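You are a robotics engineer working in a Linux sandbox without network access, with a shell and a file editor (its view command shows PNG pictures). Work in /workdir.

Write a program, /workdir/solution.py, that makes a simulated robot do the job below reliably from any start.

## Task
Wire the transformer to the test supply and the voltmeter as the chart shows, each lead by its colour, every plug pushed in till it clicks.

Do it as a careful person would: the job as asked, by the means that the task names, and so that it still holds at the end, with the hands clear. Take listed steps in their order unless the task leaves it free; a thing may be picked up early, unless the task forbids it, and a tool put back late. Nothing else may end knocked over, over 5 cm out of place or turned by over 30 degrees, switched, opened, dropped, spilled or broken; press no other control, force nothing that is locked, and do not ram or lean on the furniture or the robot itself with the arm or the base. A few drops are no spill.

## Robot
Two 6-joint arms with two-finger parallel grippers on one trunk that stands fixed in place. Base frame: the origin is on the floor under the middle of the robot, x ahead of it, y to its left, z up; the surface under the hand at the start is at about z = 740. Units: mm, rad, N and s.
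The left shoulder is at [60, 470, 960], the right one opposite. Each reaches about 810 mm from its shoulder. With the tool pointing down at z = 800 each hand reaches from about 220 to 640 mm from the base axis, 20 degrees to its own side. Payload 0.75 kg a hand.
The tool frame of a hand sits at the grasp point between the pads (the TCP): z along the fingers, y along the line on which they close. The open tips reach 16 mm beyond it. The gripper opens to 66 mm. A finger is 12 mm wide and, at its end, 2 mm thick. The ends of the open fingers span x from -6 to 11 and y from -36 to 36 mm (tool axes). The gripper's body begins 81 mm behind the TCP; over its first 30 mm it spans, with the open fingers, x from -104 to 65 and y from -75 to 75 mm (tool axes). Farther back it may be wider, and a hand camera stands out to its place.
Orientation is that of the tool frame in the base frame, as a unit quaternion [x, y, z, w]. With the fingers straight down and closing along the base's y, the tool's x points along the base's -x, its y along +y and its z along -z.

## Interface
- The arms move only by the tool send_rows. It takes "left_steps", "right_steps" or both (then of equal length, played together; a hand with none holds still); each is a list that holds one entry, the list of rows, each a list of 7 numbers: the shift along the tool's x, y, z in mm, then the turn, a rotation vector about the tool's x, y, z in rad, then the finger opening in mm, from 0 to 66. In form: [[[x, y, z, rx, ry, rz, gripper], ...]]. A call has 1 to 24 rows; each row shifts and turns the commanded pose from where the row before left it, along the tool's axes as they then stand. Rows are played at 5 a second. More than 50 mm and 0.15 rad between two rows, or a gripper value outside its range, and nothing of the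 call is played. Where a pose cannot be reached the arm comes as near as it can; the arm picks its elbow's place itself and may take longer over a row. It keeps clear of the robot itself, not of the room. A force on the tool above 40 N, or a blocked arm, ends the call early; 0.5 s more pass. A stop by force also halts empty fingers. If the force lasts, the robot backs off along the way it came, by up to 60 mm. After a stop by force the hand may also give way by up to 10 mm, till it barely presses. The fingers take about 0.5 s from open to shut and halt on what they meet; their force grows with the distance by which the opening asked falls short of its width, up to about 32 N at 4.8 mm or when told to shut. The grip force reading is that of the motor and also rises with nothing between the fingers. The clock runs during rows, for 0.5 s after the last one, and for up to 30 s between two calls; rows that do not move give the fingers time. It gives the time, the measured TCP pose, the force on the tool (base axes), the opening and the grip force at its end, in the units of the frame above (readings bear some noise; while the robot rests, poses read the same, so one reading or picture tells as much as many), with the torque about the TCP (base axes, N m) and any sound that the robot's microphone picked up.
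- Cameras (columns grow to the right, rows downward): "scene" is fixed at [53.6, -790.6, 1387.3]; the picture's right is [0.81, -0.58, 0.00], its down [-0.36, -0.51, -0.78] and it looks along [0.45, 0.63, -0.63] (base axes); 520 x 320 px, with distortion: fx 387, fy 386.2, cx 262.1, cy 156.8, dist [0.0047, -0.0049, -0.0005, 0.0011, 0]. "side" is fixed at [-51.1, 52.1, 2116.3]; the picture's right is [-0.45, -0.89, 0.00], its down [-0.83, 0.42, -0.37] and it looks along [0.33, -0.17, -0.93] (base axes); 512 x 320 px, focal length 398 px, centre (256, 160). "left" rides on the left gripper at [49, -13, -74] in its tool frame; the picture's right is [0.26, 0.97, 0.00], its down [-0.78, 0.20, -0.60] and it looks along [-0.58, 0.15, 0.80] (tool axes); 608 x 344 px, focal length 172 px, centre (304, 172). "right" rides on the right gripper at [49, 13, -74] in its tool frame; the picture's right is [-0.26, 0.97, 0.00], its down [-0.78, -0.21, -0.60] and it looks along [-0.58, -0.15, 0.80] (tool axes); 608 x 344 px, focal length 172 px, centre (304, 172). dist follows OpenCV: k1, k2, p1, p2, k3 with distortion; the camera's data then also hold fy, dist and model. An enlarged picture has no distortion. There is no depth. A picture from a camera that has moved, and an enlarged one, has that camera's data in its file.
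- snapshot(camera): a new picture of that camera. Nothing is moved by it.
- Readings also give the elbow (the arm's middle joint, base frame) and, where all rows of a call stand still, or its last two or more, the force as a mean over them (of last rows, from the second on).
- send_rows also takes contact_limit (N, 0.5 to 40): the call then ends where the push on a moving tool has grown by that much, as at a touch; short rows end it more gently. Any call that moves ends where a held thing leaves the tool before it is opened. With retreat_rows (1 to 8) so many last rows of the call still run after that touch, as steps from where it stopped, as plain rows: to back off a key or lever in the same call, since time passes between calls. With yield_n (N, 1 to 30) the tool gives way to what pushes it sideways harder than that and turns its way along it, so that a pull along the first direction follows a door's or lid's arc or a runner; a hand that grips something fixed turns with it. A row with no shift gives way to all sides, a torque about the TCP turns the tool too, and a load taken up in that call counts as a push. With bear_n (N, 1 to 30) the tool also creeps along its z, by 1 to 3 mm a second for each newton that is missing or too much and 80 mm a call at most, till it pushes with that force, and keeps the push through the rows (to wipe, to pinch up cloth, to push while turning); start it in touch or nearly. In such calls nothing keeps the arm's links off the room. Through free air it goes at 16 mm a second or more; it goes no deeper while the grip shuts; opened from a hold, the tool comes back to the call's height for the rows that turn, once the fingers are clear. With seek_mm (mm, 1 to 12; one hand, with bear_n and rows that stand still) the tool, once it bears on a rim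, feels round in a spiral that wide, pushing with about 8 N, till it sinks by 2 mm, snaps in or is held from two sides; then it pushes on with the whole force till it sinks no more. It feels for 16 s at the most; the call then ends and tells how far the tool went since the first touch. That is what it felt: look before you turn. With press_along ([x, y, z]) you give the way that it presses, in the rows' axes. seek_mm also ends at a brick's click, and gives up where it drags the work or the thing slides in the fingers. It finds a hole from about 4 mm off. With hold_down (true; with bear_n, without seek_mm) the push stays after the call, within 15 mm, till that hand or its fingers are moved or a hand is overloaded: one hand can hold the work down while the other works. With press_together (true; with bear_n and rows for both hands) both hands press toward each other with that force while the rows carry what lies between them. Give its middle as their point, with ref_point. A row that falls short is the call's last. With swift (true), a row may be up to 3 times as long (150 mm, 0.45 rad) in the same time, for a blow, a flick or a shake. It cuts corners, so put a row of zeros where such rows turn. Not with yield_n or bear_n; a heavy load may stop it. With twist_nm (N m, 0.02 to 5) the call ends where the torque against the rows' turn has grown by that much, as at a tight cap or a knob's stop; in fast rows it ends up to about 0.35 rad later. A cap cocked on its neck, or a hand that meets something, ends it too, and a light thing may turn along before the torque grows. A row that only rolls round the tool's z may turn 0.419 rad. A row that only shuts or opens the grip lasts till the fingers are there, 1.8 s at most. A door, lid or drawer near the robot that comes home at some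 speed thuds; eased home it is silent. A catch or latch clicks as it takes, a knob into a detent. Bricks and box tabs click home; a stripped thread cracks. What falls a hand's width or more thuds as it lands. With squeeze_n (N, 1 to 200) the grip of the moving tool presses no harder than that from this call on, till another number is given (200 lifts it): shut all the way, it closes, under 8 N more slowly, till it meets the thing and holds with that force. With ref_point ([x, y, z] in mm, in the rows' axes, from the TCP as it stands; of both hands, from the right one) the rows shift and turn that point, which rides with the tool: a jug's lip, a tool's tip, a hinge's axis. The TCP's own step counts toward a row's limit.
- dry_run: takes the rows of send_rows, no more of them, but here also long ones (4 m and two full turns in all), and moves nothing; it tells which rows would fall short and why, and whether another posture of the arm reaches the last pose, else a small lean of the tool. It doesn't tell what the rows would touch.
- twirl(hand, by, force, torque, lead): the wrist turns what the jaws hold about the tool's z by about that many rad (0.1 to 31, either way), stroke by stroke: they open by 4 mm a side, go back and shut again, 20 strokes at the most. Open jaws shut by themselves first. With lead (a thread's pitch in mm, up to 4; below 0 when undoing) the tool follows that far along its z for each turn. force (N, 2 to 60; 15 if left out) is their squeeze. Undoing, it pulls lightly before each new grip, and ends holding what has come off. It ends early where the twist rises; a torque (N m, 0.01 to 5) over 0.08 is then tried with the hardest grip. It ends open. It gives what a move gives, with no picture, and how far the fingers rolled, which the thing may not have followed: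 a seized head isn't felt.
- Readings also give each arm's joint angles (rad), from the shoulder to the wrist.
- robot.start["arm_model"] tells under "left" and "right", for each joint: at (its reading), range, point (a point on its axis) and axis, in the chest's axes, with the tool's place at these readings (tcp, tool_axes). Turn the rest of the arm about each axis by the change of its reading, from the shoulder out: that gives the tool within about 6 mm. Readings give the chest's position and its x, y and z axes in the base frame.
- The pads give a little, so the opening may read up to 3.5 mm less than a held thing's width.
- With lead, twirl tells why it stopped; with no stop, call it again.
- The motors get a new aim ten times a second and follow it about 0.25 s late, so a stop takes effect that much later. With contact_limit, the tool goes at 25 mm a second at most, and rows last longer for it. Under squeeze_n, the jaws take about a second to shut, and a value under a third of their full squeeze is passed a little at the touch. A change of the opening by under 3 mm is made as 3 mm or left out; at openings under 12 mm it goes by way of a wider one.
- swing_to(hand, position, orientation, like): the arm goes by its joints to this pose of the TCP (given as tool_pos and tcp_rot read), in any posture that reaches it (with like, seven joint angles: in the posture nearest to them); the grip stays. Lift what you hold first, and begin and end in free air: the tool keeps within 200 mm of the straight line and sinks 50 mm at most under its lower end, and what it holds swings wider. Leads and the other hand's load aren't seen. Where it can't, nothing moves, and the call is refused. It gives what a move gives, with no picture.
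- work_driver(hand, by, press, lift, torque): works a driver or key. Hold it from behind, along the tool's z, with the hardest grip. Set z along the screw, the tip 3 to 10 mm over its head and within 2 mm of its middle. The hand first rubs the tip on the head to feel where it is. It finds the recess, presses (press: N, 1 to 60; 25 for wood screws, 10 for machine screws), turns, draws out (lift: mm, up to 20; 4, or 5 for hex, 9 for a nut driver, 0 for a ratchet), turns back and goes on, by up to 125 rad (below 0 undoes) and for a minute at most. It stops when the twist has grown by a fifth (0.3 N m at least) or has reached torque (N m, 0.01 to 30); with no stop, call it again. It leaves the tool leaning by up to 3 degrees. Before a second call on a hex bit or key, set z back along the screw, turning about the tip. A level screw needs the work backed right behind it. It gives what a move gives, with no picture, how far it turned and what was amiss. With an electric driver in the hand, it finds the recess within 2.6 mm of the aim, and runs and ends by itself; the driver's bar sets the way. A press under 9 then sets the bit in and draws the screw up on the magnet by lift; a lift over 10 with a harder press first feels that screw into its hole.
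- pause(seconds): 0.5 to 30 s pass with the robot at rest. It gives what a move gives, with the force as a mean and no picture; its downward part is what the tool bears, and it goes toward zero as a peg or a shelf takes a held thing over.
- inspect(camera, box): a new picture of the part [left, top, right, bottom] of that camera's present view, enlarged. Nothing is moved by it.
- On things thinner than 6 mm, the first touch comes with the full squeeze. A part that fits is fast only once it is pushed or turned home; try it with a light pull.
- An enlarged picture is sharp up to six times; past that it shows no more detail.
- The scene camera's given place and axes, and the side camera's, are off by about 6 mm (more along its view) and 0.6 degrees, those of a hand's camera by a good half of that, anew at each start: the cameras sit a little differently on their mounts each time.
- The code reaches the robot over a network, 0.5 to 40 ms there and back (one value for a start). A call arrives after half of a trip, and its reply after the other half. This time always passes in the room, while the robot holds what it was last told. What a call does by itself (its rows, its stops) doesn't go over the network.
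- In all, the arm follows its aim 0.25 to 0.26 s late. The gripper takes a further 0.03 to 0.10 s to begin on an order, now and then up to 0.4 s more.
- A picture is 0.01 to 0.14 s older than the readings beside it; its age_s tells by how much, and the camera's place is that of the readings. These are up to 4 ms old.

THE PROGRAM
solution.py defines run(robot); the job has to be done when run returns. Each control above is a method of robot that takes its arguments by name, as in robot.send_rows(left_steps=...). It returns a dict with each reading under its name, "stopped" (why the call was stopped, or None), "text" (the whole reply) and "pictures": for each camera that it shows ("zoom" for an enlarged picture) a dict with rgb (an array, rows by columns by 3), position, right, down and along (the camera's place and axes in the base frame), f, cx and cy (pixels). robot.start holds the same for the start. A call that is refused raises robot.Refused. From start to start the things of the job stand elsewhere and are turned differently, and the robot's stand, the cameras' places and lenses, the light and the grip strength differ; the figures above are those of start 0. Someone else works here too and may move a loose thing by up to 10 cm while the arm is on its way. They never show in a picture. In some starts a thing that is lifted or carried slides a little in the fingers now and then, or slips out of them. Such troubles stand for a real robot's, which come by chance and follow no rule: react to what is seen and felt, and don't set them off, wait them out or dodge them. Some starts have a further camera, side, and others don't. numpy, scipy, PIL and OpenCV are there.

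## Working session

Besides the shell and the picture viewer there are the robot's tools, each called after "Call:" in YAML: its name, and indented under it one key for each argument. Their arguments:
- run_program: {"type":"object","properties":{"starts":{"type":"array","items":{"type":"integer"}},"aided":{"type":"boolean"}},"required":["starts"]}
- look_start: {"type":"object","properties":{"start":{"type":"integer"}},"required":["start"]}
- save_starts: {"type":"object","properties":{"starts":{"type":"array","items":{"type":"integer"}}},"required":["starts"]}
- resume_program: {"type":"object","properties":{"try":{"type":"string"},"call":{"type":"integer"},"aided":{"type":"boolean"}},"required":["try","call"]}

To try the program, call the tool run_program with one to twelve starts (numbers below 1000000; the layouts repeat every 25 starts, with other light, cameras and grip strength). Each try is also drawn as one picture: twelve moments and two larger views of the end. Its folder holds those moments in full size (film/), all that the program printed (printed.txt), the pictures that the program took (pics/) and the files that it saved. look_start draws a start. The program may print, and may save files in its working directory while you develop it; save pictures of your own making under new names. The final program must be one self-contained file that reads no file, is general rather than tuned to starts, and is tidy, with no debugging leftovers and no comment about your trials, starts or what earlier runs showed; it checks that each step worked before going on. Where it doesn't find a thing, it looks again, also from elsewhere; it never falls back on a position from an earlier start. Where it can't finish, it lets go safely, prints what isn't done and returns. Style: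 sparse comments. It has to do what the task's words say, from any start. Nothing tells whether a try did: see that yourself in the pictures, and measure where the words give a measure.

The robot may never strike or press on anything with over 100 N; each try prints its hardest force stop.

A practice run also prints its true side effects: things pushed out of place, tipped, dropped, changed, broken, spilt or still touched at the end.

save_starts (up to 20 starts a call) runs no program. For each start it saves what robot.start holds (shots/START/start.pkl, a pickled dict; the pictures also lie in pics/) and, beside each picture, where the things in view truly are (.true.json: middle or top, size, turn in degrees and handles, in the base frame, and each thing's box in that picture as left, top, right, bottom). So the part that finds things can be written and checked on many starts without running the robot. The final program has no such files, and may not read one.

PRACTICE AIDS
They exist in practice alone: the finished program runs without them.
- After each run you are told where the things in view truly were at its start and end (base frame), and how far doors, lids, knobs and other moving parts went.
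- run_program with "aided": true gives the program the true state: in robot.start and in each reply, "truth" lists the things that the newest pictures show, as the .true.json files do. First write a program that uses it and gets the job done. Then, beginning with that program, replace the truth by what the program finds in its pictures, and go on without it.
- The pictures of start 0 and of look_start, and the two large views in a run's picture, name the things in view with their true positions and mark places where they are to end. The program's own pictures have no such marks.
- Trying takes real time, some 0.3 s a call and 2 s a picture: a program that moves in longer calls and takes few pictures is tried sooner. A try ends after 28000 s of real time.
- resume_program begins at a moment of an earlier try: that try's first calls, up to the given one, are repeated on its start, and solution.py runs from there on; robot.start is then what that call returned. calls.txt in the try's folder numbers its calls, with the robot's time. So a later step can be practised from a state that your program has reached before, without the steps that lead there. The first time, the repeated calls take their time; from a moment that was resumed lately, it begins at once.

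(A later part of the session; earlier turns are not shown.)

Call:
run_program:
  starts: [1111,1119,1120,1123,1107,1110,1124,1122,1104,1100,1101,1116]

```text
start 1111: the program ran to its end; ended at 790 s after 758 calls; force stops 0; side effects: none; picture: runs/039_start1111/film.png
truly, at the start (base frame, mm): brown lead middle [304.0, -19.0, 744.0]; brown plug middle [390.0, 63.0, 746.0], turned -64.0 degrees; brown plug middle [408.0, -7.0, 747.0], turned -62.0 degrees; blue lead middle [365.0, 197.0, 743.0]; blue plug middle [477.0, 185.0, 746.0], turned -115.0 degrees; blue plug middle [446.0, 120.0, 746.0], turned -115.0 degrees; green lead middle [329.0, -111.0, 744.0]; green plug middle [437.0, -81.0, 746.0], turned -94.0 degrees; green plug middle [434.0, -152.0, 746.0], turned -92.0 degrees; black lead middle [291.0, -446.0, 743.0]; black plug middle [372.0, -369.0, 746.0], turned -65.0 degrees; black plug middle [402.0, -434.0, 746.0], turned -65.0 degrees; red lead middle [338.0, -219.0, 743.0]; red plug middle [449.0, -202.0, 746.0], turned -100.0 degrees; red plug middle [437.0, -273.0, 746.0], turned -100.0 degrees; rewound transformer middle [587.0, -100.0, 792.0], turned -90.0 degrees
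truly, at the end (base frame, mm): brown lead middle [424.0, 39.0, 764.0]; brown plug middle [507.0, 153.0, 788.0], turned -89.0 degrees; brown plug middle [507.0, -80.0, 788.0], turned -91.0 degrees; blue lead middle [416.0, 54.0, 765.0]; blue plug middle [507.0, 115.0, 788.0], turned -90.0 degrees; blue plug middle [507.0, -44.0, 788.0], turned -91.0 degrees; green lead middle [415.0, 6.0, 759.0]; green plug middle [507.0, 77.0, 788.0], turned -90.0 degrees; green plug middle [506.0, -8.0, 788.0], turned -89.0 degrees; black lead middle [418.0, -208.0, 783.0]; black plug middle [506.0, -285.0, 788.0], turned -91.0 degrees; black plug middle [506.0, -126.0, 788.0], turned -90.0 degrees; red lead middle [406.0, -261.0, 765.0]; red plug middle [507.0, -198.0, 788.0], turned -90.0 degrees; red plug middle [507.0, -325.0, 788.0], turned -90.0 degrees

start 1119: the program ran to its end; ended at 726 s after 709 calls; force stops 0; side effects: none; picture: runs/039_start1119/film.png
truly, at the start (base frame, mm): brown lead middle [292.0, 80.0, 743.0]; brown plug middle [392.0, 131.0, 746.0], turned -82.0 degrees; brown plug middle [402.0, 60.0, 746.0], turned -82.0 degrees; blue lead middle [352.0, 212.0, 743.0]; blue plug middle [452.0, 263.0, 746.0], turned -82.0 degrees; blue plug middle [462.0, 191.0, 746.0], turned -82.0 degrees; green lead middle [353.0, -125.0, 743.0]; green plug middle [431.0, -44.0, 746.0], turned -63.0 degrees; green plug middle [463.0, -108.0, 746.0], turned -63.0 degrees; black lead middle [428.0, -408.0, 743.0]; black plug middle [532.0, -365.0, 746.0], turned -87.0 degrees; black plug middle [536.0, -437.0, 746.0], turned -87.0 degrees; red lead middle [262.0, -131.0, 744.0]; red plug middle [355.0, -60.0, 746.0], turned -70.0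 degrees; red plug middle [374.0, -148.0, 747.0], turned -80.0 degrees; rewound transformer middle [587.0, -50.0, 792.0], turned -90.0 degrees
truly, at the end (base frame, mm): brown lead middle [424.0, 87.0, 760.0]; brown plug middle [507.0, 203.0, 788.0], turned -90.0 degrees; brown plug middle [506.0, -30.0, 788.0], turned -91.0 degrees; blue lead middle [427.0, 89.0, 770.0]; blue plug middle [506.0, 6.0, 788.0], turned -91.0 degrees; blue plug middle [507.0, 165.0, 788.0], turned -89.0 degrees; green lead middle [417.0, 95.0, 769.0]; green plug middle [506.0, 42.0, 788.0], turned -90.0 degrees; green plug middle [506.0, 127.0, 788.0], turned -89.0 degrees; black lead middle [418.0, -154.0, 777.0]; black plug middle [506.0, -235.0, 788.0], turned -91.0 degrees; black plug middle [506.0, -76.0, 788.0], turned -89.0 degrees; red lead middle [421.0, -213.0, 770.0]; red plug middle [506.0, -275.0, 788.0], turned -91.0 degrees; red plug middle [507.0, -148.0, 788.0], turned -89.0 degrees

start 1120: the program ran to its end; ended at 707 s after 700 calls; force stops 0; side effects: none; picture: runs/039_start1120/film.png
truly, at the start (base frame, mm): brown lead middle [334.0, 13.0, 743.0]; brown plug middle [440.0, 51.0, 746.0], turned -89.0 degrees; brown plug middle [441.0, -21.0, 746.0], turned -89.0 degrees; blue lead middle [315.0, 113.0, 743.0]; blue plug middle [407.0, 177.0, 746.0], turned -74.0 degrees; blue plug middle [427.0, 108.0, 746.0], turned -74.0 degrees; green lead middle [348.0, -91.0, 743.0]; green plug middle [460.0, -92.0, 746.0], turned -110.0 degrees; green plug middle [436.0, -160.0, 746.0], turned -110.0 degrees; black lead middle [259.0, -326.0, 744.0]; black plug middle [376.0, -311.0, 747.0], turned -100.0 degrees; black plug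 middle [348.0, -392.0, 746.0], turned -108.0 degrees; red lead middle [356.0, -288.0, 743.0]; red plug middle [468.0, -275.0, 746.0], turned -102.0 degrees; red plug middle [452.0, -346.0, 746.0], turned -100.0 degrees; rewound transformer middle [587.0, -100.0, 792.0], turned -90.0 degrees
truly, at the end (base frame, mm): brown lead middle [420.0, 46.0, 769.0]; brown plug middle [507.0, 153.0, 788.0], turned -90.0 degrees; brown plug middle [508.0, -78.0, 788.0], turned -91.0 degrees; blue lead middle [429.0, 35.0, 769.0]; blue plug middle [508.0, -42.0, 788.0], turned -92.0 degrees; blue plug middle [506.0, 115.0, 788.0], turned -89.0 degrees; green lead middle [418.0, 51.0, 772.0]; green plug middle [509.0, -6.0, 788.0], turned -91.0 degrees; green plug middle [506.0, 77.0, 788.0], turned -91.0 degrees; black lead middle [425.0, -214.0, 773.0]; black plug middle [507.0, -285.0, 788.0], turned -90.0 degrees; black plug middle [507.0, -125.0, 788.0], turned -90.0 degrees; red lead middle [406.0, -260.0, 765.0]; red plug middle [507.0, -196.0, 788.0], turned -92.0 degrees; red plug middle [507.0, -325.0, 788.0], turned -90.0 degrees

start 1123: the program ran to its end; ended at 719 s after 690 calls; force stops 0; side effects: none; picture: runs/039_start1123/film.png
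truly, at the start (base frame, mm): brown lead middle [347.0, 71.0, 743.0]; brown plug middle [445.0, 125.0, 746.0], turned -80.0 degrees; brown plug middle [458.0, 54.0, 746.0], turned -80.0 degrees; blue lead middle [313.0, 176.0, 743.0]; blue plug middle [405.0, 240.0, 746.0], turned -74.0 degrees; blue plug middle [425.0, 170.0, 746.0], turned -74.0 degrees; green lead middle [316.0, -93.0, 743.0]; green plug middle [414.0, -39.0, 746.0], turned -80.0 degrees; green plug middle [427.0, -110.0, 746.0], turned -80.0 degrees; black lead middle [275.0, -373.0, 743.0]; black plug middle [366.0, -308.0, 746.0], turned -74.0 degrees; black plug middle [387.0, -377.0, 746.0], turned -74.0 degrees; red lead middle [323.0, -195.0, 743.0]; red plug middle [435.0, -182.0, 746.0], turned -102.0 degrees; red plug middle [420.0, -253.0, 746.0], turned -102.0 degrees; rewound transformer middle [587.0, -50.0, 792.0], turned -90.0 degrees
truly, at the end (base frame, mm): brown lead middle [420.0, 86.0, 766.0]; brown plug middle [506.0, 203.0, 788.0], turned -89.0 degrees; brown plug middle [507.0, -30.0, 788.0], turned -91.0 degrees; blue lead middle [428.0, 88.0, 770.0]; blue plug middle [507.0, 6.0, 788.0], turned -91.0 degrees; blue plug middle [507.0, 165.0, 788.0], turned -89.0 degrees; green lead middle [415.0, 82.0, 773.0]; green plug middle [507.0, 42.0, 788.0], turned -91.0 degrees; green plug middle [507.0, 127.0, 788.0], turned -89.0 degrees; black lead middle [408.0, -155.0, 768.0]; black plug middle [507.0, -76.0, 788.0], turned -90.0 degrees; black plug middle [507.0, -235.0, 788.0], turned -90.0 degrees; red lead middle [405.0, -211.0, 765.0]; red plug middle [506.0, -148.0, 788.0], turned -90.0 degrees; red plug middle [507.0, -275.0, 788.0], turned -90.0 degrees

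start 1107: the program ran to its end; ended at 693 s after 655 calls; force stops 0; side effects: none; picture: runs/039_start1107/film.png
truly, at the start (base frame, mm): brown lead middle [312.0, 158.0, 743.0]; brown plug middle [429.0, 142.0, 746.0], turned -128.0 degrees; brown plug middle [385.0, 85.0, 746.0], turned -128.0 degrees; blue lead middle [259.0, 250.0, 743.0]; blue plug middle [371.0, 265.0, 746.0], turned -101.0 degrees; blue plug middle [356.0, 194.0, 746.0], turned -101.0 degrees; green lead middle [358.0, -103.0, 743.0]; green plug middle [453.0, -44.0, 746.0], turned -77.0 degrees; green plug middle [469.0, -114.0, 746.0], turned -77.0 degrees; black lead middle [381.0, -416.0, 743.0]; black plug middle [467.0, -344.0, 746.0], turned -69.0 degrees; black plug middle [493.0, -411.0, 746.0], turned -69.0 degrees; red lead middle [341.0, -299.0, 743.0]; red plug middle [409.0, -210.0, 746.0], turned -56.0 degrees; red plug middle [449.0, -270.0, 746.0], turned -56.0 degrees; rewound transformer middle [587.0, -50.0, 792.0], turned -90.0 degrees
truly, at the end (base frame, mm): brown lead middle [422.0, 82.0, 764.0]; brown plug middle [507.0, 203.0, 788.0], turned -89.0 degrees; brown plug middle [507.0, -30.0, 788.0], turned -91.0 degrees; blue lead middle [428.0, 81.0, 770.0]; blue plug middle [507.0, 6.0, 788.0], turned -91.0 degrees; blue plug middle [506.0, 165.0, 788.0], turned -89.0 degrees; green lead middle [415.0, 87.0, 768.0]; green plug middle [506.0, 42.0, 788.0], turned -91.0 degrees; green plug middle [506.0, 127.0, 788.0], turned -89.0 degrees; black lead middle [419.0, -159.0, 782.0]; black plug middle [507.0, -235.0, 788.0], turned -91.0 degrees; black plug middle [506.0, -76.0, 788.0], turned -89.0 degrees; red lead middle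 [406.0, -211.0, 765.0]; red plug middle [506.0, -148.0, 788.0], turned -90.0 degrees; red plug middle [507.0, -275.0, 788.0], turned -90.0 degrees

start 1110: the program ran to its end; ended at 665 s after 661 calls; force stops 0; side effects: none; picture: runs/039_start1110/film.png
truly, at the start (base frame, mm): brown lead middle [273.0, 26.0, 743.0]; brown plug middle [384.0, 37.0, 746.0], turned -103.0 degrees; brown plug middle [368.0, -33.0, 746.0], turned -103.0 degrees; blue lead middle [342.0, 193.0, 743.0]; blue plug middle [439.0, 249.0, 746.0], turned -78.0 degrees; blue plug middle [454.0, 179.0, 746.0], turned -78.0 degrees; green lead middle [336.0, -15.0, 744.0]; green plug middle [447.0, -26.0, 746.0], turned -114.0 degrees; green plug middle [417.0, -92.0, 746.0], turned -115.0 degrees; black lead middle [269.0, -365.0, 743.0]; black plug middle [349.0, -281.0, 746.0], turned -61.0 degrees; black plug middle [378.0, -350.0, 746.0], turned -63.0 degrees; red lead middle [367.0, -260.0, 743.0]; red plug middle [474.0, -225.0, 746.0], turned -91.0 degrees; red plug middle [473.0, -298.0, 746.0], turned -90.0 degrees; rewound transformer middle [587.0, -50.0, 792.0], turned -90.0 degrees
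truly, at the end (base frame, mm): brown lead middle [418.0, 88.0, 770.0]; brown plug middle [507.0, 203.0, 788.0], turned -89.0 degrees; brown plug middle [506.0, -30.0, 788.0], turned -91.0 degrees; blue lead middle [421.0, 87.0, 778.0]; blue plug middle [506.0, 6.0, 788.0], turned -91.0 degrees; blue plug middle [506.0, 165.0, 788.0], turned -89.0 degrees; green lead middle [418.0, 90.0, 764.0]; green plug middle [507.0, 42.0, 788.0], turned -91.0 degrees; green plug middle [506.0, 127.0, 788.0], turned -89.0 degrees; black lead middle [419.0, -159.0, 782.0]; black plug middle [507.0, -235.0, 788.0], turned -91.0 degrees; black plug middle [507.0, -76.0, 788.0], turned -89.0 degrees; red lead middle [406.0, -211.0, 764.0]; red plug middle [507.0, -148.0, 788.0], turned -90.0 degrees; red plug middle [507.0, -275.0, 788.0], turned -90.0 degrees

start 1124: the program ran to its end; ended at 650 s after 619 calls; force stops 0; side effects: none; picture: runs/039_start1124/film.png
truly, at the start (base frame, mm): brown lead middle [327.0, 73.0, 743.0]; brown plug middle [417.0, 140.0, 746.0], turned -72.0 degrees; brown plug middle [439.0, 71.0, 746.0], turned -72.0 degrees; blue lead middle [394.0, 247.0, 743.0]; blue plug middle [479.0, 320.0, 746.0], turned -68.0 degrees; blue plug middle [506.0, 253.0, 746.0], turned -68.0 degrees; green lead middle [353.0, -70.0, 743.0]; green plug middle [437.0, 4.0, 746.0], turned -68.0 degrees; green plug middle [464.0, -62.0, 746.0], turned -68.0 degrees; black lead middle [330.0, -318.0, 743.0]; black plug middle [442.0, -313.0, 746.0], turned -107.0 degrees; black plug middle [422.0, -382.0, 746.0], turned -107.0 degrees; red lead middle [312.0, -203.0, 743.0]; red plug middle [412.0, -151.0, 746.0], turned -81.0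 degrees; red plug middle [423.0, -222.0, 746.0], turned -81.0 degrees; rewound transformer middle [587.0, -50.0, 792.0], turned -90.0 degrees
truly, at the end (base frame, mm): brown lead middle [424.0, 88.0, 761.0]; brown plug middle [507.0, 203.0, 788.0], turned -89.0 degrees; brown plug middle [507.0, -30.0, 788.0], turned -91.0 degrees; blue lead middle [422.0, 87.0, 778.0]; blue plug middle [507.0, 6.0, 788.0], turned -91.0 degrees; blue plug middle [506.0, 165.0, 788.0], turned -89.0 degrees; green lead middle [417.0, 88.0, 768.0]; green plug middle [507.0, 42.0, 788.0], turned -91.0 degrees; green plug middle [507.0, 127.0, 788.0], turned -90.0 degrees; black lead middle [419.0, -159.0, 782.0]; black plug middle [506.0, -235.0, 788.0], turned -91.0 degrees; black plug middle [506.0, -76.0, 788.0], turned -90.0 degrees; red lead middle [406.0, -210.0, 764.0]; red plug middle [507.0, -148.0, 788.0], turned -90.0 degrees; red plug middle [507.0, -275.0, 788.0], turned -90.0 degrees

start 1122: the program ran to its end; ended at 681 s after 655 calls; force stops 0; side effects: none; picture: runs/039_start1122/film.png
truly, at the start (base frame, mm): brown lead middle [317.0, 188.0, 743.0]; brown plug middle [405.0, 252.0, 746.0], turned -72.0 degrees; brown plug middle [431.0, 190.0, 746.0], turned -75.0 degrees; blue lead middle [366.0, 458.0, 743.0]; blue plug middle [474.0, 427.0, 746.0], turned -124.0 degrees; blue plug middle [433.0, 368.0, 746.0], turned -124.0 degrees; green lead middle [252.0, 95.0, 743.0]; green plug middle [364.0, 87.0, 746.0], turned -111.0 degrees; green plug middle [337.0, 24.0, 746.0], turned -111.0 degrees; black lead middle [337.0, -269.0, 743.0]; black plug middle [449.0, -257.0, 746.0], turned -103.0 degrees; black plug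 middle [433.0, -327.0, 746.0], turned -103.0 degrees; red lead middle [270.0, -35.0, 743.0]; red plug middle [381.0, -26.0, 746.0], turned -104.0 degrees; red plug middle [364.0, -96.0, 746.0], turned -104.0 degrees; rewound transformer middle [537.0, 50.0, 792.0], turned -90.0 degrees
truly, at the end (base frame, mm): brown lead middle [371.0, 187.0, 763.0]; brown plug middle [456.0, 303.0, 788.0], turned -89.0 degrees; brown plug middle [456.0, 70.0, 788.0], turned -91.0 degrees; blue lead middle [368.0, 188.0, 781.0]; blue plug middle [456.0, 106.0, 788.0], turned -91.0 degrees; blue plug middle [457.0, 265.0, 788.0], turned -89.0 degrees; green lead middle [366.0, 189.0, 767.0]; green plug middle [457.0, 142.0, 788.0], turned -91.0 degrees; green plug middle [456.0, 227.0, 788.0], turned -90.0 degrees; black lead middle [371.0, -60.0, 782.0]; black plug middle [456.0, -135.0, 788.0], turned -91.0 degrees; black plug middle [456.0, 23.0, 788.0], turned -88.0 degrees; red lead middle [356.0, -109.0, 764.0]; red plug middle [457.0, -48.0, 788.0], turned -90.0 degrees; red plug middle [456.0, -175.0, 788.0], turned -90.0 degrees

start 1104: the program ran to its end; ended at 821 s after 790 calls; force stops 0; side effects: none; picture: runs/039_start1104/film.png
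truly, at the start (base frame, mm): brown lead middle [300.0, 51.0, 743.0]; brown plug middle [391.0, 117.0, 746.0], turned -73.0 degrees; brown plug middle [412.0, 48.0, 746.0], turned -73.0 degrees; blue lead middle [344.0, 150.0, 743.0]; blue plug middle [427.0, 220.0, 746.0], turned -63.0 degrees; blue plug middle [460.0, 156.0, 746.0], turned -63.0 degrees; green lead middle [361.0, -61.0, 743.0]; green plug middle [471.0, -38.0, 746.0], turned -97.0 degrees; green plug middle [462.0, -110.0, 746.0], turned -97.0 degrees; black lead middle [342.0, -371.0, 743.0]; black plug middle [446.0, -329.0, 746.0], turned -87.0 degrees; black plug middle [450.0, -401.0, 746.0], turned -87.0 degrees; red lead middle [263.0, -102.0, 744.0]; red plug middle [372.0, -73.0, 747.0], turned -93.0 degrees; red plug middle [367.0, -144.0, 746.0], turned -93.0 degrees; rewound transformer middle [587.0, -50.0, 792.0], turned -90.0 degrees
truly, at the end (base frame, mm): brown lead middle [425.0, 95.0, 765.0]; brown plug middle [507.0, 203.0, 788.0], turned -90.0 degrees; brown plug middle [507.0, -30.0, 788.0], turned -90.0 degrees; blue lead middle [428.0, 83.0, 768.0]; blue plug middle [507.0, 6.0, 788.0], turned -91.0 degrees; blue plug middle [507.0, 165.0, 788.0], turned -89.0 degrees; green lead middle [416.0, 86.0, 771.0]; green plug middle [507.0, 42.0, 788.0], turned -91.0 degrees; green plug middle [507.0, 127.0, 788.0], turned -90.0 degrees; black lead middle [417.0, -154.0, 778.0]; black plug middle [506.0, -235.0, 788.0], turned -91.0 degrees; black plug middle [506.0, -76.0, 788.0], turned -90.0 degrees; red lead middle [422.0, -214.0, 769.0]; red plug middle [506.0, -275.0, 788.0], turned -91.0 degrees; red plug middle [507.0, -148.0, 788.0], turned -89.0 degrees

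start 1100: the program ran to its end; ended at 728 s after 714 calls; force stops 0; side effects: none; picture: runs/039_start1100/film.png
truly, at the start (base frame, mm): brown lead middle [295.0, 93.0, 744.0]; brown plug middle [407.0, 96.0, 747.0], turned -107.0 degrees; brown plug middle [386.0, 28.0, 746.0], turned -107.0 degrees; blue lead middle [329.0, 166.0, 744.0]; blue plug middle [403.0, 250.0, 746.0], turned -60.0 degrees; blue plug middle [439.0, 188.0, 746.0], turned -61.0 degrees; green lead middle [328.0, -96.0, 743.0]; green plug middle [428.0, -45.0, 746.0], turned -82.0 degrees; green plug middle [438.0, -116.0, 746.0], turned -82.0 degrees; black lead middle [246.0, -409.0, 743.0]; black plug middle [307.0, -315.0, 746.0], turned -52.0 degrees; black plug middle [351.0, -372.0, 746.0], turned -52.0 degrees; red lead middle [364.0, -274.0, 743.0]; red plug middle [471.0, -248.0, 746.0], turned -92.0 degrees; red plug middle [469.0, -320.0, 746.0], turned -92.0 degrees; rewound transformer middle [587.0, -100.0, 792.0], turned -90.0 degrees
truly, at the end (base frame, mm): brown lead middle [426.0, 28.0, 763.0]; brown plug middle [506.0, 153.0, 788.0], turned -90.0 degrees; brown plug middle [507.0, -80.0, 788.0], turned -91.0 degrees; blue lead middle [420.0, 41.0, 772.0]; blue plug middle [506.0, -44.0, 788.0], turned -91.0 degrees; blue plug middle [507.0, 115.0, 788.0], turned -89.0 degrees; green lead middle [420.0, 43.0, 772.0]; green plug middle [506.0, -8.0, 788.0], turned -90.0 degrees; green plug middle [506.0, 77.0, 788.0], turned -89.0 degrees; black lead middle [407.0, -206.0, 769.0]; black plug middle [507.0, -126.0, 788.0], turned -91.0 degrees; black plug middle [507.0, -285.0, 788.0], turned -90.0 degrees; red lead middle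 [406.0, -257.0, 765.0]; red plug middle [507.0, -198.0, 788.0], turned -90.0 degrees; red plug middle [507.0, -325.0, 788.0], turned -90.0 degrees

start 1101: the program ran to its end; ended at 664 s after 672 calls; force stops 0; side effects: none; picture: runs/039_start1101/film.png
truly, at the start (base frame, mm): brown lead middle [350.0, 126.0, 743.0]; brown plug middle [461.0, 143.0, 746.0], turned -100.0 degrees; brown plug middle [448.0, 72.0, 746.0], turned -100.0 degrees; blue lead middle [355.0, 242.0, 743.0]; blue plug middle [452.0, 298.0, 746.0], turned -79.0 degrees; blue plug middle [466.0, 227.0, 746.0], turned -79.0 degrees; green lead middle [293.0, -39.0, 743.0]; green plug middle [403.0, 20.0, 746.0], turned -71.0 degrees; green plug middle [392.0, -65.0, 746.0], turned -81.0 degrees; black lead middle [312.0, -355.0, 743.0]; black plug middle [395.0, -278.0, 746.0], turned -66.0 degrees; black plug middle [424.0, -344.0, 746.0], turned -66.0 degrees; red lead middle [309.0, -137.0, 743.0]; red plug middle [412.0, -109.0, 746.0], turned -94.0 degrees; red plug middle [418.0, -177.0, 746.0], turned -94.0 degrees; rewound transformer middle [587.0, -50.0, 792.0], turned -90.0 degrees
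truly, at the end (base frame, mm): brown lead middle [422.0, 85.0, 763.0]; brown plug middle [507.0, 203.0, 788.0], turned -89.0 degrees; brown plug middle [507.0, -30.0, 788.0], turned -91.0 degrees; blue lead middle [421.0, 87.0, 778.0]; blue plug middle [506.0, 6.0, 788.0], turned -91.0 degrees; blue plug middle [506.0, 165.0, 788.0], turned -89.0 degrees; green lead middle [416.0, 92.0, 768.0]; green plug middle [506.0, 42.0, 788.0], turned -91.0 degrees; green plug middle [507.0, 127.0, 788.0], turned -90.0 degrees; black lead middle [419.0, -152.0, 777.0]; black plug middle [506.0, -235.0, 788.0], turned -91.0 degrees; black plug middle [507.0, -76.0, 788.0], turned -91.0 degrees; red lead middle [421.0, -214.0, 770.0]; red plug middle [507.0, -275.0, 788.0], turned -91.0 degrees; red plug middle [507.0, -148.0, 788.0], turned -89.0 degrees

start 1116: the program ran to its end; ended at 665 s after 653 calls; force stops 0; side effects: none; picture: runs/039_start1116/film.png
truly, at the start (base frame, mm): brown lead middle [323.0, -24.0, 743.0]; brown plug middle [407.0, 50.0, 746.0], turned -68.0 degrees; brown plug middle [435.0, -17.0, 746.0], turned -68.0 degrees; blue lead middle [246.0, 164.0, 743.0]; blue plug middle [355.0, 190.0, 746.0], turned -95.0 degrees; blue plug middle [348.0, 118.0, 746.0], turned -95.0 degrees; green lead middle [304.0, -132.0, 743.0]; green plug middle [393.0, -65.0, 746.0], turned -70.0 degrees; green plug middle [417.0, -132.0, 746.0], turned -74.0 degrees; black lead middle [283.0, -353.0, 743.0]; black plug middle [395.0, -359.0, 746.0], turned -112.0 degrees; black plug middle [368.0, -426.0, 746.0], turned -112.0 degrees; red lead middle [355.0, -229.0, 743.0]; red plug middle [468.0, -232.0, 746.0], turned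 -111.0 degrees; red plug middle [442.0, -299.0, 746.0], turned -111.0 degrees; rewound transformer middle [587.0, -100.0, 792.0], turned -90.0 degrees
truly, at the end (base frame, mm): brown lead middle [420.0, 37.0, 764.0]; brown plug middle [506.0, 153.0, 788.0], turned -89.0 degrees; brown plug middle [506.0, -80.0, 788.0], turned -91.0 degrees; blue lead middle [426.0, 35.0, 773.0]; blue plug middle [507.0, -44.0, 788.0], turned -91.0 degrees; blue plug middle [507.0, 115.0, 788.0], turned -89.0 degrees; green lead middle [418.0, 41.0, 767.0]; green plug middle [507.0, -8.0, 788.0], turned -90.0 degrees; green plug middle [507.0, 77.0, 788.0], turned -89.0 degrees; black lead middle [419.0, -207.0, 784.0]; black plug middle [506.0, -285.0, 788.0], turned -91.0 degrees; black plug middle [507.0, -126.0, 788.0], turned -89.0 degrees; red lead middle [405.0, -261.0, 764.0]; red plug middle [506.0, -198.0, 788.0], turned -90.0 degrees; red plug middle [506.0, -325.0, 788.0], turned -90.0 degrees
```

```bash
cd /workdir/dev; ./t.sh $(cd ../runs; ls -d 039_*) 2>&1 | cut -c1-200 | head -120; grep -c . /dev/null; grep -h "^done\|^not done" ../runs/039_*/printed.txt
```

```text
== 039_start1100
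black [-214. -212. 6.] 38 c0.0 -> voltmeter COM None t 520.8 826
 relocate 3.2 right 0 -20 True -8 [-209.7 -208.84 5.98] 38 -> [ -75. -300. 6.47] 836
black [-130. -274. 8.] -92 c0.0 -> secondary 0 (right, 25, 0) t 645.9 995
done: all ten plugs clicked home
time 728.0 720.0
 n 14 20 22 31 20 23 19 31 26 26 F 21 31 30 38 25 29 20 34 29 26
== 039_start1101
blue [-55. 280. 8.] 11 c0.0 -> supply N (left, 30, 0) t 284.2 455
 HEARD 471 send_rows thud
 STOP 471 stopped in row 8 (left hand): the held thing left the tool; the commanded pose is now the measured one
setback: the lead slipped out of the fingers
 at 472
 transformer at [-0.09 -0.18 0. ] -0.0
black [ -92. -286. 6.] -30 c0.0 -> secondary 0 (right, 30, 0) t 587.6 933
done: all ten plugs clicked home
time 663.8 656.3
 n 22 18 18 18 24 23 21 21 20 22 F 24 28 31 23 32 31 21 24 20 30
== 039_start1104
brown [-130. 170. 8.] 18 c0.7 -> supply L (left, 25, 0) t 120.0 173
setback: the fingers do not get down to the brown plug
 at 185
blue [-61. 209. 8.] 26 c0.0 -> supply N (left, 30, 0) t 198.7 299
 STOP 314 stopped in row 6 (left hand): the held thing left the tool; the commanded pose is now the measured one
setback: the lead slipped out of the fingers
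 at 315
 transformer at [-0.79 -0.64 0. ] -0.0
blue [-76. 198. 7.] 25 c0.3 -> supply N (left, 30, 0) t 223.7 328
 HEARD 344 send_rows thud
 STOP 344 stopped in row 5 (left hand): the held thing left the tool; the commanded pose is now the measured one
setback: the lead slipped out of the fingers
 at 345
 transformer at [-0.4 -2.01 0. ] -0.1
green [-56. -53. 6.] -31 c0.0 -> supply earth None t 571.1 861
 relocate 5.3 right 30 0 True -18 [-60.71 -50.38 5.89] -31 -> [-100. 20. 6.47] 870
black [ -68. -340. 7.] -36 c0.0 -> secondary 0 (right, 30, 0) t 738.9 1096
done: all ten plugs clicked home
time 821.4 813.8
 n 22 26 24 26 26 19 25 19 27 27 F 35 31 26 30 31 20 30 20 35 34
== 039_start1107
green [-51. -54. 7.] -28 c0.0 -> supply earth None t 351.8 523
 relocate 5.1 right 30 0 True -18 [-55.33 -51.42 6.53] -28 -> [-130. 20. 6.47] 532
black [ -27. -348. 6.] -27 c0.0 -> secondary 0 (right, 30, 0) t 618.7 911
done: all ten plugs clicked home
time 692.9 685.4
 n 19 24 23 18 12 17 19 23 24 13 F 22 36 27 24 23 20 20 26 25 24
== 039_start1110
black [-118. -303. 6.] -44 c0.0 -> secondary 0 (right, 30, 0) t 587.1 920
 sight left False 26 27 [0. 0. 0.]
done: all ten plugs clicked home
time 665.2 655.8
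 n 20 25 22 22 15 19 30 19 17 20 F 30 31 35 23 25 30 29 27 19 24
== 039_start1111
blue [-74. 223. 7.] -25 c1.0 -> supply N (left, 30, 8) t 287.0 430
setback: the fingers do not get down to the blue plug
 at 442
blue [-73. 227. 7.] -22 c1.0 -> supply N (left, 30, 8) t 305.2 452
 relocate 3.2 left 15 0 True -59.3 [-115.51 244.28 5.96] -22 -> [-100. 320. 6.47] 461
blue [-88. 221. 7.] 40 c1.0 -> primary 0 (right, 35, 8) t 393.1 576
 relocate 15.2 left 15 0 True -99.3 [-164.04 184.71 6.08] 10 -> [-50. 340. 6.47] 585
setback: the fingers shut to 0.0 mm, not on the blue lead
 at 598
blue [-85. 218. 7.] 46 c1.0 -> primary 0 (right, 35, 24) t 434.9 636
setback: the fingers do not get down to the blue plug
 at 649
black [-148. -265. 5.] 24 c0.0 -> voltmeter COM (right, 30, 24) t 651.0 956
 go room 6 need 10 [ 0.66 0.33 2.16 -1.01 0.45 -1.59]
black [ -90. -317. 6.] -36 c0.0 -> secondary 0 (right, 30, 0) t 713.3 1038
done: all ten plugs clicked home
time 790.2 782.3
 n 18 22 19 17 19 24 19 15 17 22 F 25 24 24 31 28 27 24 25 25 29
== 039_start1116
black [-125. -255. 5.] -22 c0.0 -> voltmeter COM (right, 30, 0) t 516.9 805
 push True @905 n33 last 29:16.7,-0.7,1.7,30 maxF 31 
 transformer at [-0.71 -0.37 0. ] 0.0
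black [-145. -317. 6.] -58 c0.0 -> secondary 0 (right, 30, 0) t 586.3 919
done: all ten plugs clicked home
time 664.5 656.2
 n 21 20 22 22 21 20 21 17 33 22 F 24 20 34 24 24 27 30 22 31 30
== 039_start1119
blue [-58. 244. 6.] 8 c0.0 -> supply N (left, 30, 0) t 166.8 267
setback: another cord has got between the fingers
 at 281
blue [-54. 247. 7.] 17 c0.4 -> supply N (left, 30, 0) t 185.7 291
 relocate 4.3 left 0 0 True -99.3 [-137.77 227.38 5.41] 17 -> [-100. 360. 6.47] 300
blue [-82. 334. 8.] -37 c0.9 -> supply N (left, 30, -24) t 220.6 329
setback: the fingers do not get down to the blue plug
 at 341
black [ -6. -351. 6.] -26 c0.0 -> secondary 0 (right, 30, 0) t 650.8 997
done: all ten plugs clicked home
time 725.7 717.8
 n 27 21 25 20 24 18 26 27 20 17 F 27 30 29 26 27 19 29 25 24 24
== 039_start1120
green [-60. 10. 7.] -20 c0.2 -> transformer earth (right, 30, 8) t 272.7 419
 push True @525 n36 last 35:15.2,1.2,0.7,31 maxF 33 
 transformer at [1.16 0.06 0. ] -0.5
green [-82. -52. 7.] -38 c0.0 -> supply earth (right, 30, 0) t 341.5 539
 push False @638 n32 last 35:10.8,-0.4,-0.1,30 maxF 31 
 STOP 638 stopped in row 1 (right hand): the arm was blocked; the commanded pose is now the measured one
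setback: the plug did not click into supply earth
 at 644
 transformer at [1.64 0.18 0. ] -0.6
 stand supply earth [-2.4 0.1 0.1] 1.00 0.87 653
 sight left False 42 45 [0. 0. 0.]
 stand supply earth [-2.4 0.3 -0. ] 1.00 0.91 656
red [ -53. -173. 8.] -13 c0.2 -> secondary 24 V (right, 30, 0) t 618.9 965
setback: the fingers do not get down to the red plug
 at 977
red [ -39. -164. 7.] -6 c0.0 -> secondary 24 V (right, 30, 0) t 635.4 985
done: all ten plugs clicked home
time 706.9 699.6
 n 18 14 20 19 36 32 10 20 15 17 20 F 22 33 24 32 33 31 17 20 25 27 25
== 039_start1122
black [ -45. -357. 7.] -35 c0.0 -> secondary 0 (right, 30, 0) t 607.1 927
 sight left False 27 27 [0. 0. 0.]
done: all ten plugs clicked home
time 680.9 667.7
 n 22 19 28 22 32 16 22 15 17 14 F 27 17 33 21 40 23 31 19 19 23
== 039_start1123
green [-91. -49. 6.] -39 c0.0 -> supply earth (left, 35, -8) t 387.3 586
0
done: all ten plugs clicked home
done: all ten plugs clicked home
done: all ten plugs clicked home
done: all ten plugs clicked home
done: all ten plugs clicked home
done: all ten plugs clicked home
done: all ten plugs clicked home
done: all ten plugs clicked home
done: all ten plugs clicked home
done: all ten plugs clicked home
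done: all ten plugs clicked home
done: all ten plugs clicked home
```

View /workdir/runs/039_start1120/film.png

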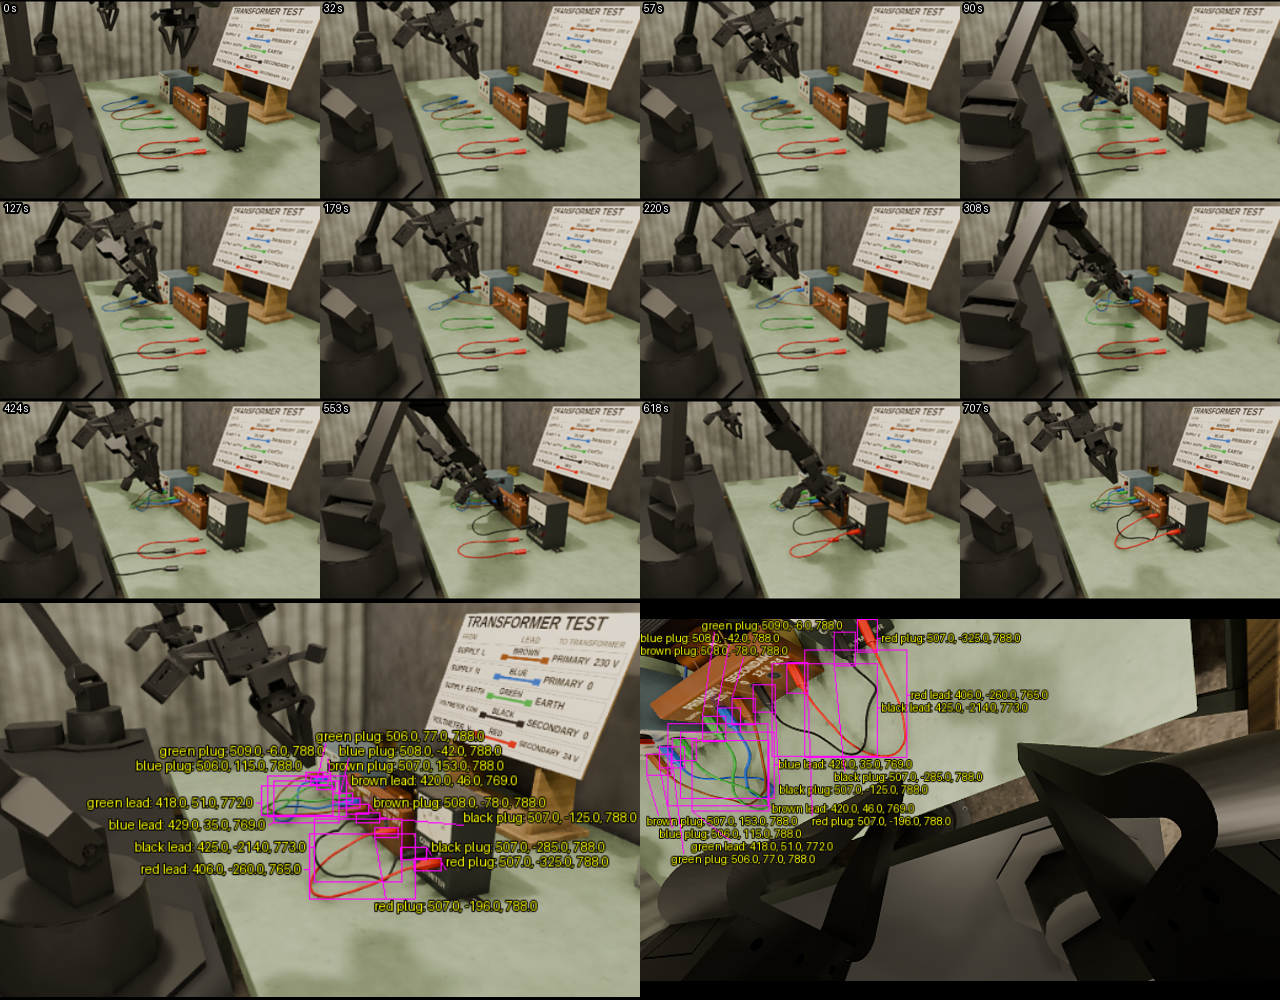

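```bash
cd /workdir/dev; ./t.sh 039_start1123 039_start1124 2>&1 | cut -c1-200; cat src/s1_geom.py src/s2_view.py
```

```text
== 039_start1123
green [-91. -49. 6.] -39 c0.0 -> supply earth (left, 35, -8) t 387.3 586
 push True @666 n22 last 17:15.8,-0.3,0.4,19 maxF 22 
 transformer at [ 0.52 -0.02 0. ] 0.0
black [-138. -70. 6.] 50 c0.0 -> secondary 0 (right, 20, -24) t 644.4 951
done: all ten plugs clicked home
time 718.5 710.8
 n 26 20 24 22 18 22 13 19 17 20 F 32 29 25 30 25 22 23 19 21 28
== 039_start1124
black [ -95. -322. 6.] -39 c0.0 -> secondary 0 (right, 30, 0) t 574.0 855
done: all ten plugs clicked home
time 650.0 642.1
 n 18 17 17 22 18 17 18 21 17 19 F 19 26 19 21 22 22 27 20 19 24
"""Wire the transformer to the test supply and the voltmeter.

Work is done in the bench frame: the origin lies on the table under the middle of the
transformer's panel, x runs into the panels, y to the left, z up.
"""
import itertools

import cv2
import numpy as np
from scipy.ndimage import gaussian_filter1d
from scipy.spatial.transform import Rotation

CHART = {
    'brown': ('supply L', 'primary 230 V'),
    'blue': ('supply N', 'primary 0'),
    'green': ('supply earth', 'transformer earth'),
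    'black': ('voltmeter COM', 'secondary 0'),
    'red': ('voltmeter V', 'secondary 24 V'),
}

# Instrument fronts: socket -> (instrument, y)
SOCKETS = {
    'supply L': ('supply', 255.8), 'supply N': ('supply', 217.8), 'supply earth': ('supply', 179.9),
    'transformer earth': ('transformer', 95.), 'primary 0': ('transformer', 59.),
    'primary 230 V': ('transformer', 23.), 'secondary 0': ('transformer', -23.),
    'secondary 12 V': ('transformer', -59.), 'secondary 24 V': ('transformer', -95.),
    'voltmeter COM': ('voltmeter', -182.), 'voltmeter V': ('voltmeter', -222.),
}
WANTED = {socket: colour for colour, sockets in CHART.items() for socket in sockets}
GROUPS = (('voltmeter V', 'voltmeter COM'), ('secondary 24 V', 'secondary 0'),
          ('primary 230 V', 'primary 0', 'transformer earth'), ('supply earth', 'supply N', 'supply L'))
SOCKET_Z = 48.
TABLE_Z = 740.

# Plug, along its axis from the front of its body
PIN, BODY, CONE, FLAT = 13.3, 30., 9.3, 6.47
CORD = 290.

X, Y, Z = np.eye(3)
rng = np.random.default_rng(0)


def rx(a):
    c, s = np.cos(a), np.sin(a)
    return np.array([[1, 0, 0], [0, c, -s], [0, s, c]])


def ry(a):
    c, s = np.cos(a), np.sin(a)
    return np.array([[c, 0, s], [0, 1, 0], [-s, 0, c]])


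def rz(a):
    c, s = np.cos(a), np.sin(a)
    return np.array([[c, -s, 0], [s, c, 0], [0, 0, 1]])


def rot(v):
    return Rotation.from_rotvec(v).as_matrix()


def rotvec(R):
    return Rotation.from_matrix(R).as_rotvec()


def norm(v):
    return np.linalg.norm(v, axis=-1)


def unit(v):
    return v / (norm(v)[..., None] + 1e-12)


def ramp(x, lo, hi):
    return np.clip((x - lo) / (hi - lo), 0, 1)


def wrap(a):
    return (a + np.pi) % (2 * np.pi) - np.pi


def depth_in(outline, point):
    """How far a point of the plane lies within the hull of these points."""
    return cv2.pointPolygonTest(cv2.convexHull(np.float32(outline)), tuple(map(float, point)), True)


def hand_axes(tilt, yaw=0., roll=0.):
    """Fingers down and leaning forward by tilt, the camera in front (degrees)."""
    tilt, yaw, roll = np.radians([tilt, yaw, roll])
    return rz(yaw) @ rx(roll) @ ry(np.pi - tilt) @ rz(np.pi)


# ---------------------------------------------------------------- pictures

# A finger in tool axes, y counted outward from its pad
FINGER_TIP = np.array([[8.5, 0, 16], [8.5, 2.7, 16], [-1, 0, 16], [-1, 2.7, 16],
                       [20, 0, -38], [20, 24, -38], [-20, 0, -38], [-20, 24, -38]])
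FINGER_ROOT = np.array([[x, y, z] for x, z in ((21, -38), (31, -49), (29, -60), (22, -70),
                                               (-24, -58), (-20, -38)) for y in (0, 26)])


def finger(points, gap, side):
    return (points + [0, gap / 2, 0]) * [1, side, 1]


def sample(image, uv):
    shape = uv.shape[:-1]
    uv = uv.reshape(-1, shape[-1], 2).astype(np.float32)
    out = cv2.remap(image, uv, None, cv2.INTER_LINEAR, borderMode=cv2.BORDER_REPLICATE)
    return out.reshape(shape + image.shape[2:])


class View:
    """A hand camera's picture; t and R place the camera (right, down, along)."""

    def __init__(self, picture, t, R):
        self.rgb = picture['rgb'].astype(np.float32)
        self.gray = self.rgb.mean(2)
        self.f = picture['f']
        self.c = np.array([picture['cx'], picture['cy']]) - .5
        self.t, self.R = t, R
        self.mask = np.zeros(self.gray.shape, np.uint8)
        self.mask[2:-2, 2:-2] = 1

    def project(self, P, t=None, R=None):
        t, R = (self.t, self.R) if t is None else (t, R)
        d = (P - t[..., None, :]) @ R
        return self.c + self.f * d[..., :2] / np.maximum(d[..., 2:], 1)

    def ray(self, uv):
        return unit(self.R @ np.r_[(uv - self.c) / self.f, 1])

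    def move(self, x):
        self.t, self.R = self.t + x[3:], rot(x[:3]) @ self.R

    def hide(self, P, margin=0.):
        """Mask out the convex hull of these points."""
        if ((P - self.t) @ self.R[:, 2]).min() < 3:
            return
        hull = cv2.convexHull(np.clip(self.project(P), -3e4, 3e4).round().astype(np.int32))
        cv2.fillConvexPoly(self.mask, hull, 0)
        cv2.polylines(self.mask, [hull], True, 0, max(1, int(2 * margin * self.f)))

    def shows(self, uv):
        rows, cols = self.mask.shape
        return self.mask[np.clip(uv[..., 1], 0, rows - 1).astype(int),
                         np.clip(uv[..., 0], 0, cols - 1).astype(int)] > 0


def image_normals(view, P, T, N):
    """Pixels of edge points P with tangents T, their normals towards N, and px/mm across."""
    uv = view.project(P)
    n = unit(view.project(P + .1 * T) - uv)[:, ::-1] * [1, -1]
    scale = 10 * (n * (view.project(P + .1 * N) - uv)).sum(1)
    return uv, n * np.where(scale < 0, -1, 1)[:, None], abs(scale)


def profiles(image, uv, n, reach):
    at = np.arange(-reach - 6, reach + 6.1, .5)
    line = uv[:, None] + at[:, None] * n[:, None]
    along = (n[:, ::-1] * [1, -1])[:, None]
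    return at, sum(sample(image, line + k * along) for k in (-1, 0, 1)) / 3


def peaks(at, response, reach):
    """Place and height of the best peak near the middle of each profile."""
    i = np.arange(len(response))
    j = (response * np.exp(-.5 * (at / reach) ** 2))[:, 12:-12].argmax(1) + 12
    for _ in range(2):
        j = j + (response[i, j + 1] > response[i, j]) - (response[i, j - 1] > response[i, j])
    a, b, c = response[i, j - 1], response[i, j], response[i, j + 1]
    return at[j] + .5 * np.clip(.5 * (a - c) / np.minimum(a - 2 * b + c, -1e-6), -1, 1), b


def search(score, cov, rounds, first=1200):
    """Cross-entropy search for the best score(samples, round) under a Gaussian prior."""
    mean, spread, prior = np.zeros(len(cov)), cov, np.linalg.inv(cov)
    for k in range(rounds):
        xs = mean + rng.standard_normal((first if k < 2 else 400, len(cov))) @ np.linalg.cholesky(spread).T
        s = score(xs, k)
        best = np.argsort(.003 * ((xs @ prior) * xs).sum(1) - s)[:35]
        mean, spread = xs[best].mean(0), 1.6 * np.cov(xs[best].T) + .08 * spread
    return mean, s[best].mean()


class Edges:
    """Points on known edges: steps from dark to bright along N, or bright ridges."""

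    def __init__(self):
        self.P, self.T, self.N = np.zeros((3, 0, 3))
        self.step, self.weight, self.part = np.zeros(0, bool), np.zeros(0), np.zeros(0, str)

    def add(self, P, T, N, step, weight, part):
        for name, value in dict(P=P, T=T + 0 * P, N=N + 0 * P, step=[step] * len(P),
                                weight=[weight] * len(P), part=[part] * len(P)).items():
            setattr(self, name, np.concatenate([getattr(self, name), value]))

    def line(self, a, b, N, count, part='', step=True, weight=1.):
        a, b = np.array(a, float), np.array(b, float)
        self.add(a + np.outer((np.arange(count) + .5) / count, b - a), unit(b - a), N, step, weight, part)

    def ring(self, centre, radius, count, part, step=False):
        a = np.arange(count) * 2 * np.pi / count
        N = np.c_[0 * a, np.cos(a), np.sin(a)]
        self.add(centre + radius * N, np.cross(X, N), N, step, 1., part)

    def only(self, chosen):
        e = Edges()
        vars(e).update({name: value[chosen] for name, value in vars(self).items()})
        return e

    def slide(self, view, reach):
        """Turn the view by the picture shift that lays these edges best on the picture's."""
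        uv, n, scale = image_normals(view, self.P, self.T, self.N)
        ok = view.shows(uv)
        if ok.sum() < 30:
            return
        uv, n, s = uv[ok], n[ok], max(1., .4 * np.median(scale[ok]))
        gy, gx = np.gradient(cv2.GaussianBlur(np.log(view.gray + 15), (0, 0), s))
        (gxy, gxx), gyy = np.gradient(gx), np.gradient(gy)[0]
        at = np.arange(-reach, reach + .1, max(.8 * s, reach / 25))
        shifts = np.stack(np.meshgrid(at, at), -1).reshape(-1, 1, 2)
        slope = (sample(np.dstack([gx, gy]), uv + shifts) * n).sum(-1)
        bend = (sample(np.dstack([gxx, 2 * gxy, gyy]), uv + shifts)
                * np.c_[n[:, 0] ** 2, n[:, 0] * n[:, 1], n[:, 1] ** 2]).sum(-1)
        fit = np.tanh(np.where(self.step[ok], 6 * s * slope, -12 * s * s * bend)).sum(1)
        view.move(np.r_[np.cross(view.ray(uv.mean(0) + shifts[fit.argmax(), 0]), view.ray(uv.mean(0))), 0, 0, 0])

    def fit(self, view, cov, reaches=(6, 5, 4, 3, 2.5, 2)):
        """Move the view onto the edges. Returns the points that fit, those in sight, the information."""
        prior, x = np.linalg.inv(cov), np.zeros(6)
        steps = np.diag([1e-4] * 3 + [1e-2] * 3)
        for reach in reaches:
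            uv, n, scale = image_normals(view, self.P, self.T, self.N)
            seen = view.shows(uv)
            if seen.sum() < 12:
                return seen & False, seen, np.zeros((6, 6))
            at, values = profiles(view.gray, uv, n, reach)
            s = 2 * max(1., .3 * np.median(scale[seen]))
            d, height = peaks(at, np.where(self.step[:, None], s * gaussian_filter1d(values, s, order=1),
                                           -s * s * gaussian_filter1d(values, s, order=2)), reach)
            ok, found = seen & (height > 2) & (abs(d) < reach), uv + d[:, None] * n
            for _ in range(3):
                uv = view.project(self.P)
                r = ((found - uv) * n).sum(1)
                moved = view.project(self.P, view.t + steps[:, 3:], rot(steps[:, :3]) @ view.R)
                J = (((moved - uv) * n).sum(-1) / steps.sum(1)[:, None]).T
                w = 4 * ok * self.weight / (1 + (4 * r / reach) ** 2) ** 2
                H = J.T @ (J * w[:, None])
                dx = np.linalg.solve(H + prior, J.T @ (w * r) - prior @ x)
                x += dx
                view.move(dx)
        return ok & (abs(r) < 1.2), seen, H


def finger_edges(gap):
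    e = Edges()
    for side in (-1, 1):
        for a, b, N, count in (((8.73, 3.14, 15), (15.9, 16.93, -19), X, 14),
                               ((-1.18, .13, 15), (-13.27, 3.47, -19), -X, 14),
                               ((5.7, .12, 16.15), (-.8, .1, 16), Z, 8)):
            e.line(*finger(np.array([a, b]), gap, side), N, count)
    return e


def panel_edges():
    e = Edges()
    radius = {'supply': 8.14, 'transformer': 8.82, 'voltmeter': 8.58}
    for part, y in SOCKETS.values():
        e.ring(np.array([0, y, SOCKET_Z]), radius[part], 36, part, step=part == 'supply')
        e.ring(np.array([-.4, y, SOCKET_Z]), 2.54, 18, part)
    e.line((0, 0, 26), (0, 0, 78), Y, 16, 'transformer', step=False)
    e.line((.84, 110, 1.1), (.84, -110, 1.1), -Z, 36, 'transformer', weight=.3)
    for y, N in ((-157.8, -Y), (-246.3, Y)):
        e.line((0, y, 77), (0, y, 131), N, 12, 'voltmeter')
    for z, N in ((75.7, Z), (134.4, -Z)):
        e.line((0, -162, z), (0, -244, z), N, 16, 'voltmeter')
    e.line((.63, -160, 1.6), (.63, -248, 1.6), -Z, 16, 'voltmeter', weight=.3)
    for y, N in ((281.2, -Y), (154.3, Y)):
        e.line((.3, y, 7), (.3, y, 109), N, 16, 'supply', weight=.3)
    for z, N in ((2, Z), (114.8, -Z)):
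        e.line((.3, 275, z), (.3, 158, z), N, 18, 'supply', weight=.3)
    return e


def panel_sketch():
    """The fronts' rough colours at 1 px/mm, and where the sketch holds."""
    image, known = np.zeros((165, 580, 3), np.float32), np.zeros((165, 580), np.float32)
    for y0, y1, z0, z1, colour in (
            (285, -260, -14, 0, (130, 145, 115)), (281, 154, 0, 113, (165, 160, 145)),
            (116, -116, 0, 92, (135, 70, 25)), (-152, -252, 0, 135, (35, 38, 33)),
            (-158, -246, 74, 132, (170, 165, 150)), (275, 160, 96, 106, (110, 108, 100)),
            (78, 8, 72, 83, (165, 130, 100)), (-14, -104, 72, 83, (165, 130, 100)),
            (112, -110, 56, 66, (150, 100, 65)), (-164, -244, 13, 21, (95, 95, 90)),
            (-170, -228, 56, 66, (75, 75, 70))):
        image[150 - z1:150 - z0, 300 - y0:300 - y1] = colour
        known[150 - z1:150 - z0, 300 - y0:300 - y1] = 1
    for _, y in SOCKETS.values():
        cv2.circle(image, (int(300 - y), int(152 - SOCKET_Z)), 8, (45, 48, 45), -1)
    cv2.circle(image, (125, 66), 11, (50, 35, 32), -1)
    return image, known


def match_sketch(view, cov, width=300):
    """Move the view so that the fronts' colours lie roughly right. Returns the correlation."""
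    def features(rgb):
        log = np.log(rgb + 12).astype(np.float32)
        return np.dstack([log.mean(2), 2.4 * (log[..., 0] - log[..., 1])])

    image, known = panel_sketch()
    known[:, :300 - width] = known[:, 300 + width:] = 0
    sketch, picture = features(image) * known[..., None], features(view.rgb)
    r, c = np.nonzero(known)
    P = np.c_[0 * r, 299.5 - c, 151.5 - r].astype(np.float32)
    seen = np.nonzero(view.shows(view.project(P)))[0]
    if len(seen) < 3000:
        return 0.
    k = rng.choice(seen, 450, replace=False)
    r, c, P = r[k], c[k], P[k]
    scale = view.f / norm(P - view.t).mean()
    blurs = (8, 7, 5, 4, 4, 3, 3, 2, 2, 2, 1.5, 1.5)

    def score(xs, k):
        a = cv2.GaussianBlur(sketch, (0, 0), blurs[k])[r, c] / cv2.GaussianBlur(known, (0, 0), blurs[k])[r, c, None]
        uv = view.project(P, (view.t + xs[:, 3:]).astype(np.float32), (rot(xs[:, :3]) @ view.R).astype(np.float32))
        b = sample(cv2.GaussianBlur(picture, (0, 0), .7 * blurs[k] * scale), uv)
        w = view.shows(uv)[..., None].astype(np.float32)
        n = w.sum(1, keepdims=True) + 1e-3
        a, b = ((v - (v * w).sum(1, keepdims=True) / n) * w for v in (a, b))
        return ((a * b).sum((1, 2)) / np.sqrt((a * a).sum((1, 2)) * (b * b).sum((1, 2)) + 1e-6)
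                * np.minimum(1, n[:, 0, 0] / 330))

    x, value = search(score, cov, len(blurs), 2000)
    view.move(x)
    return value
```

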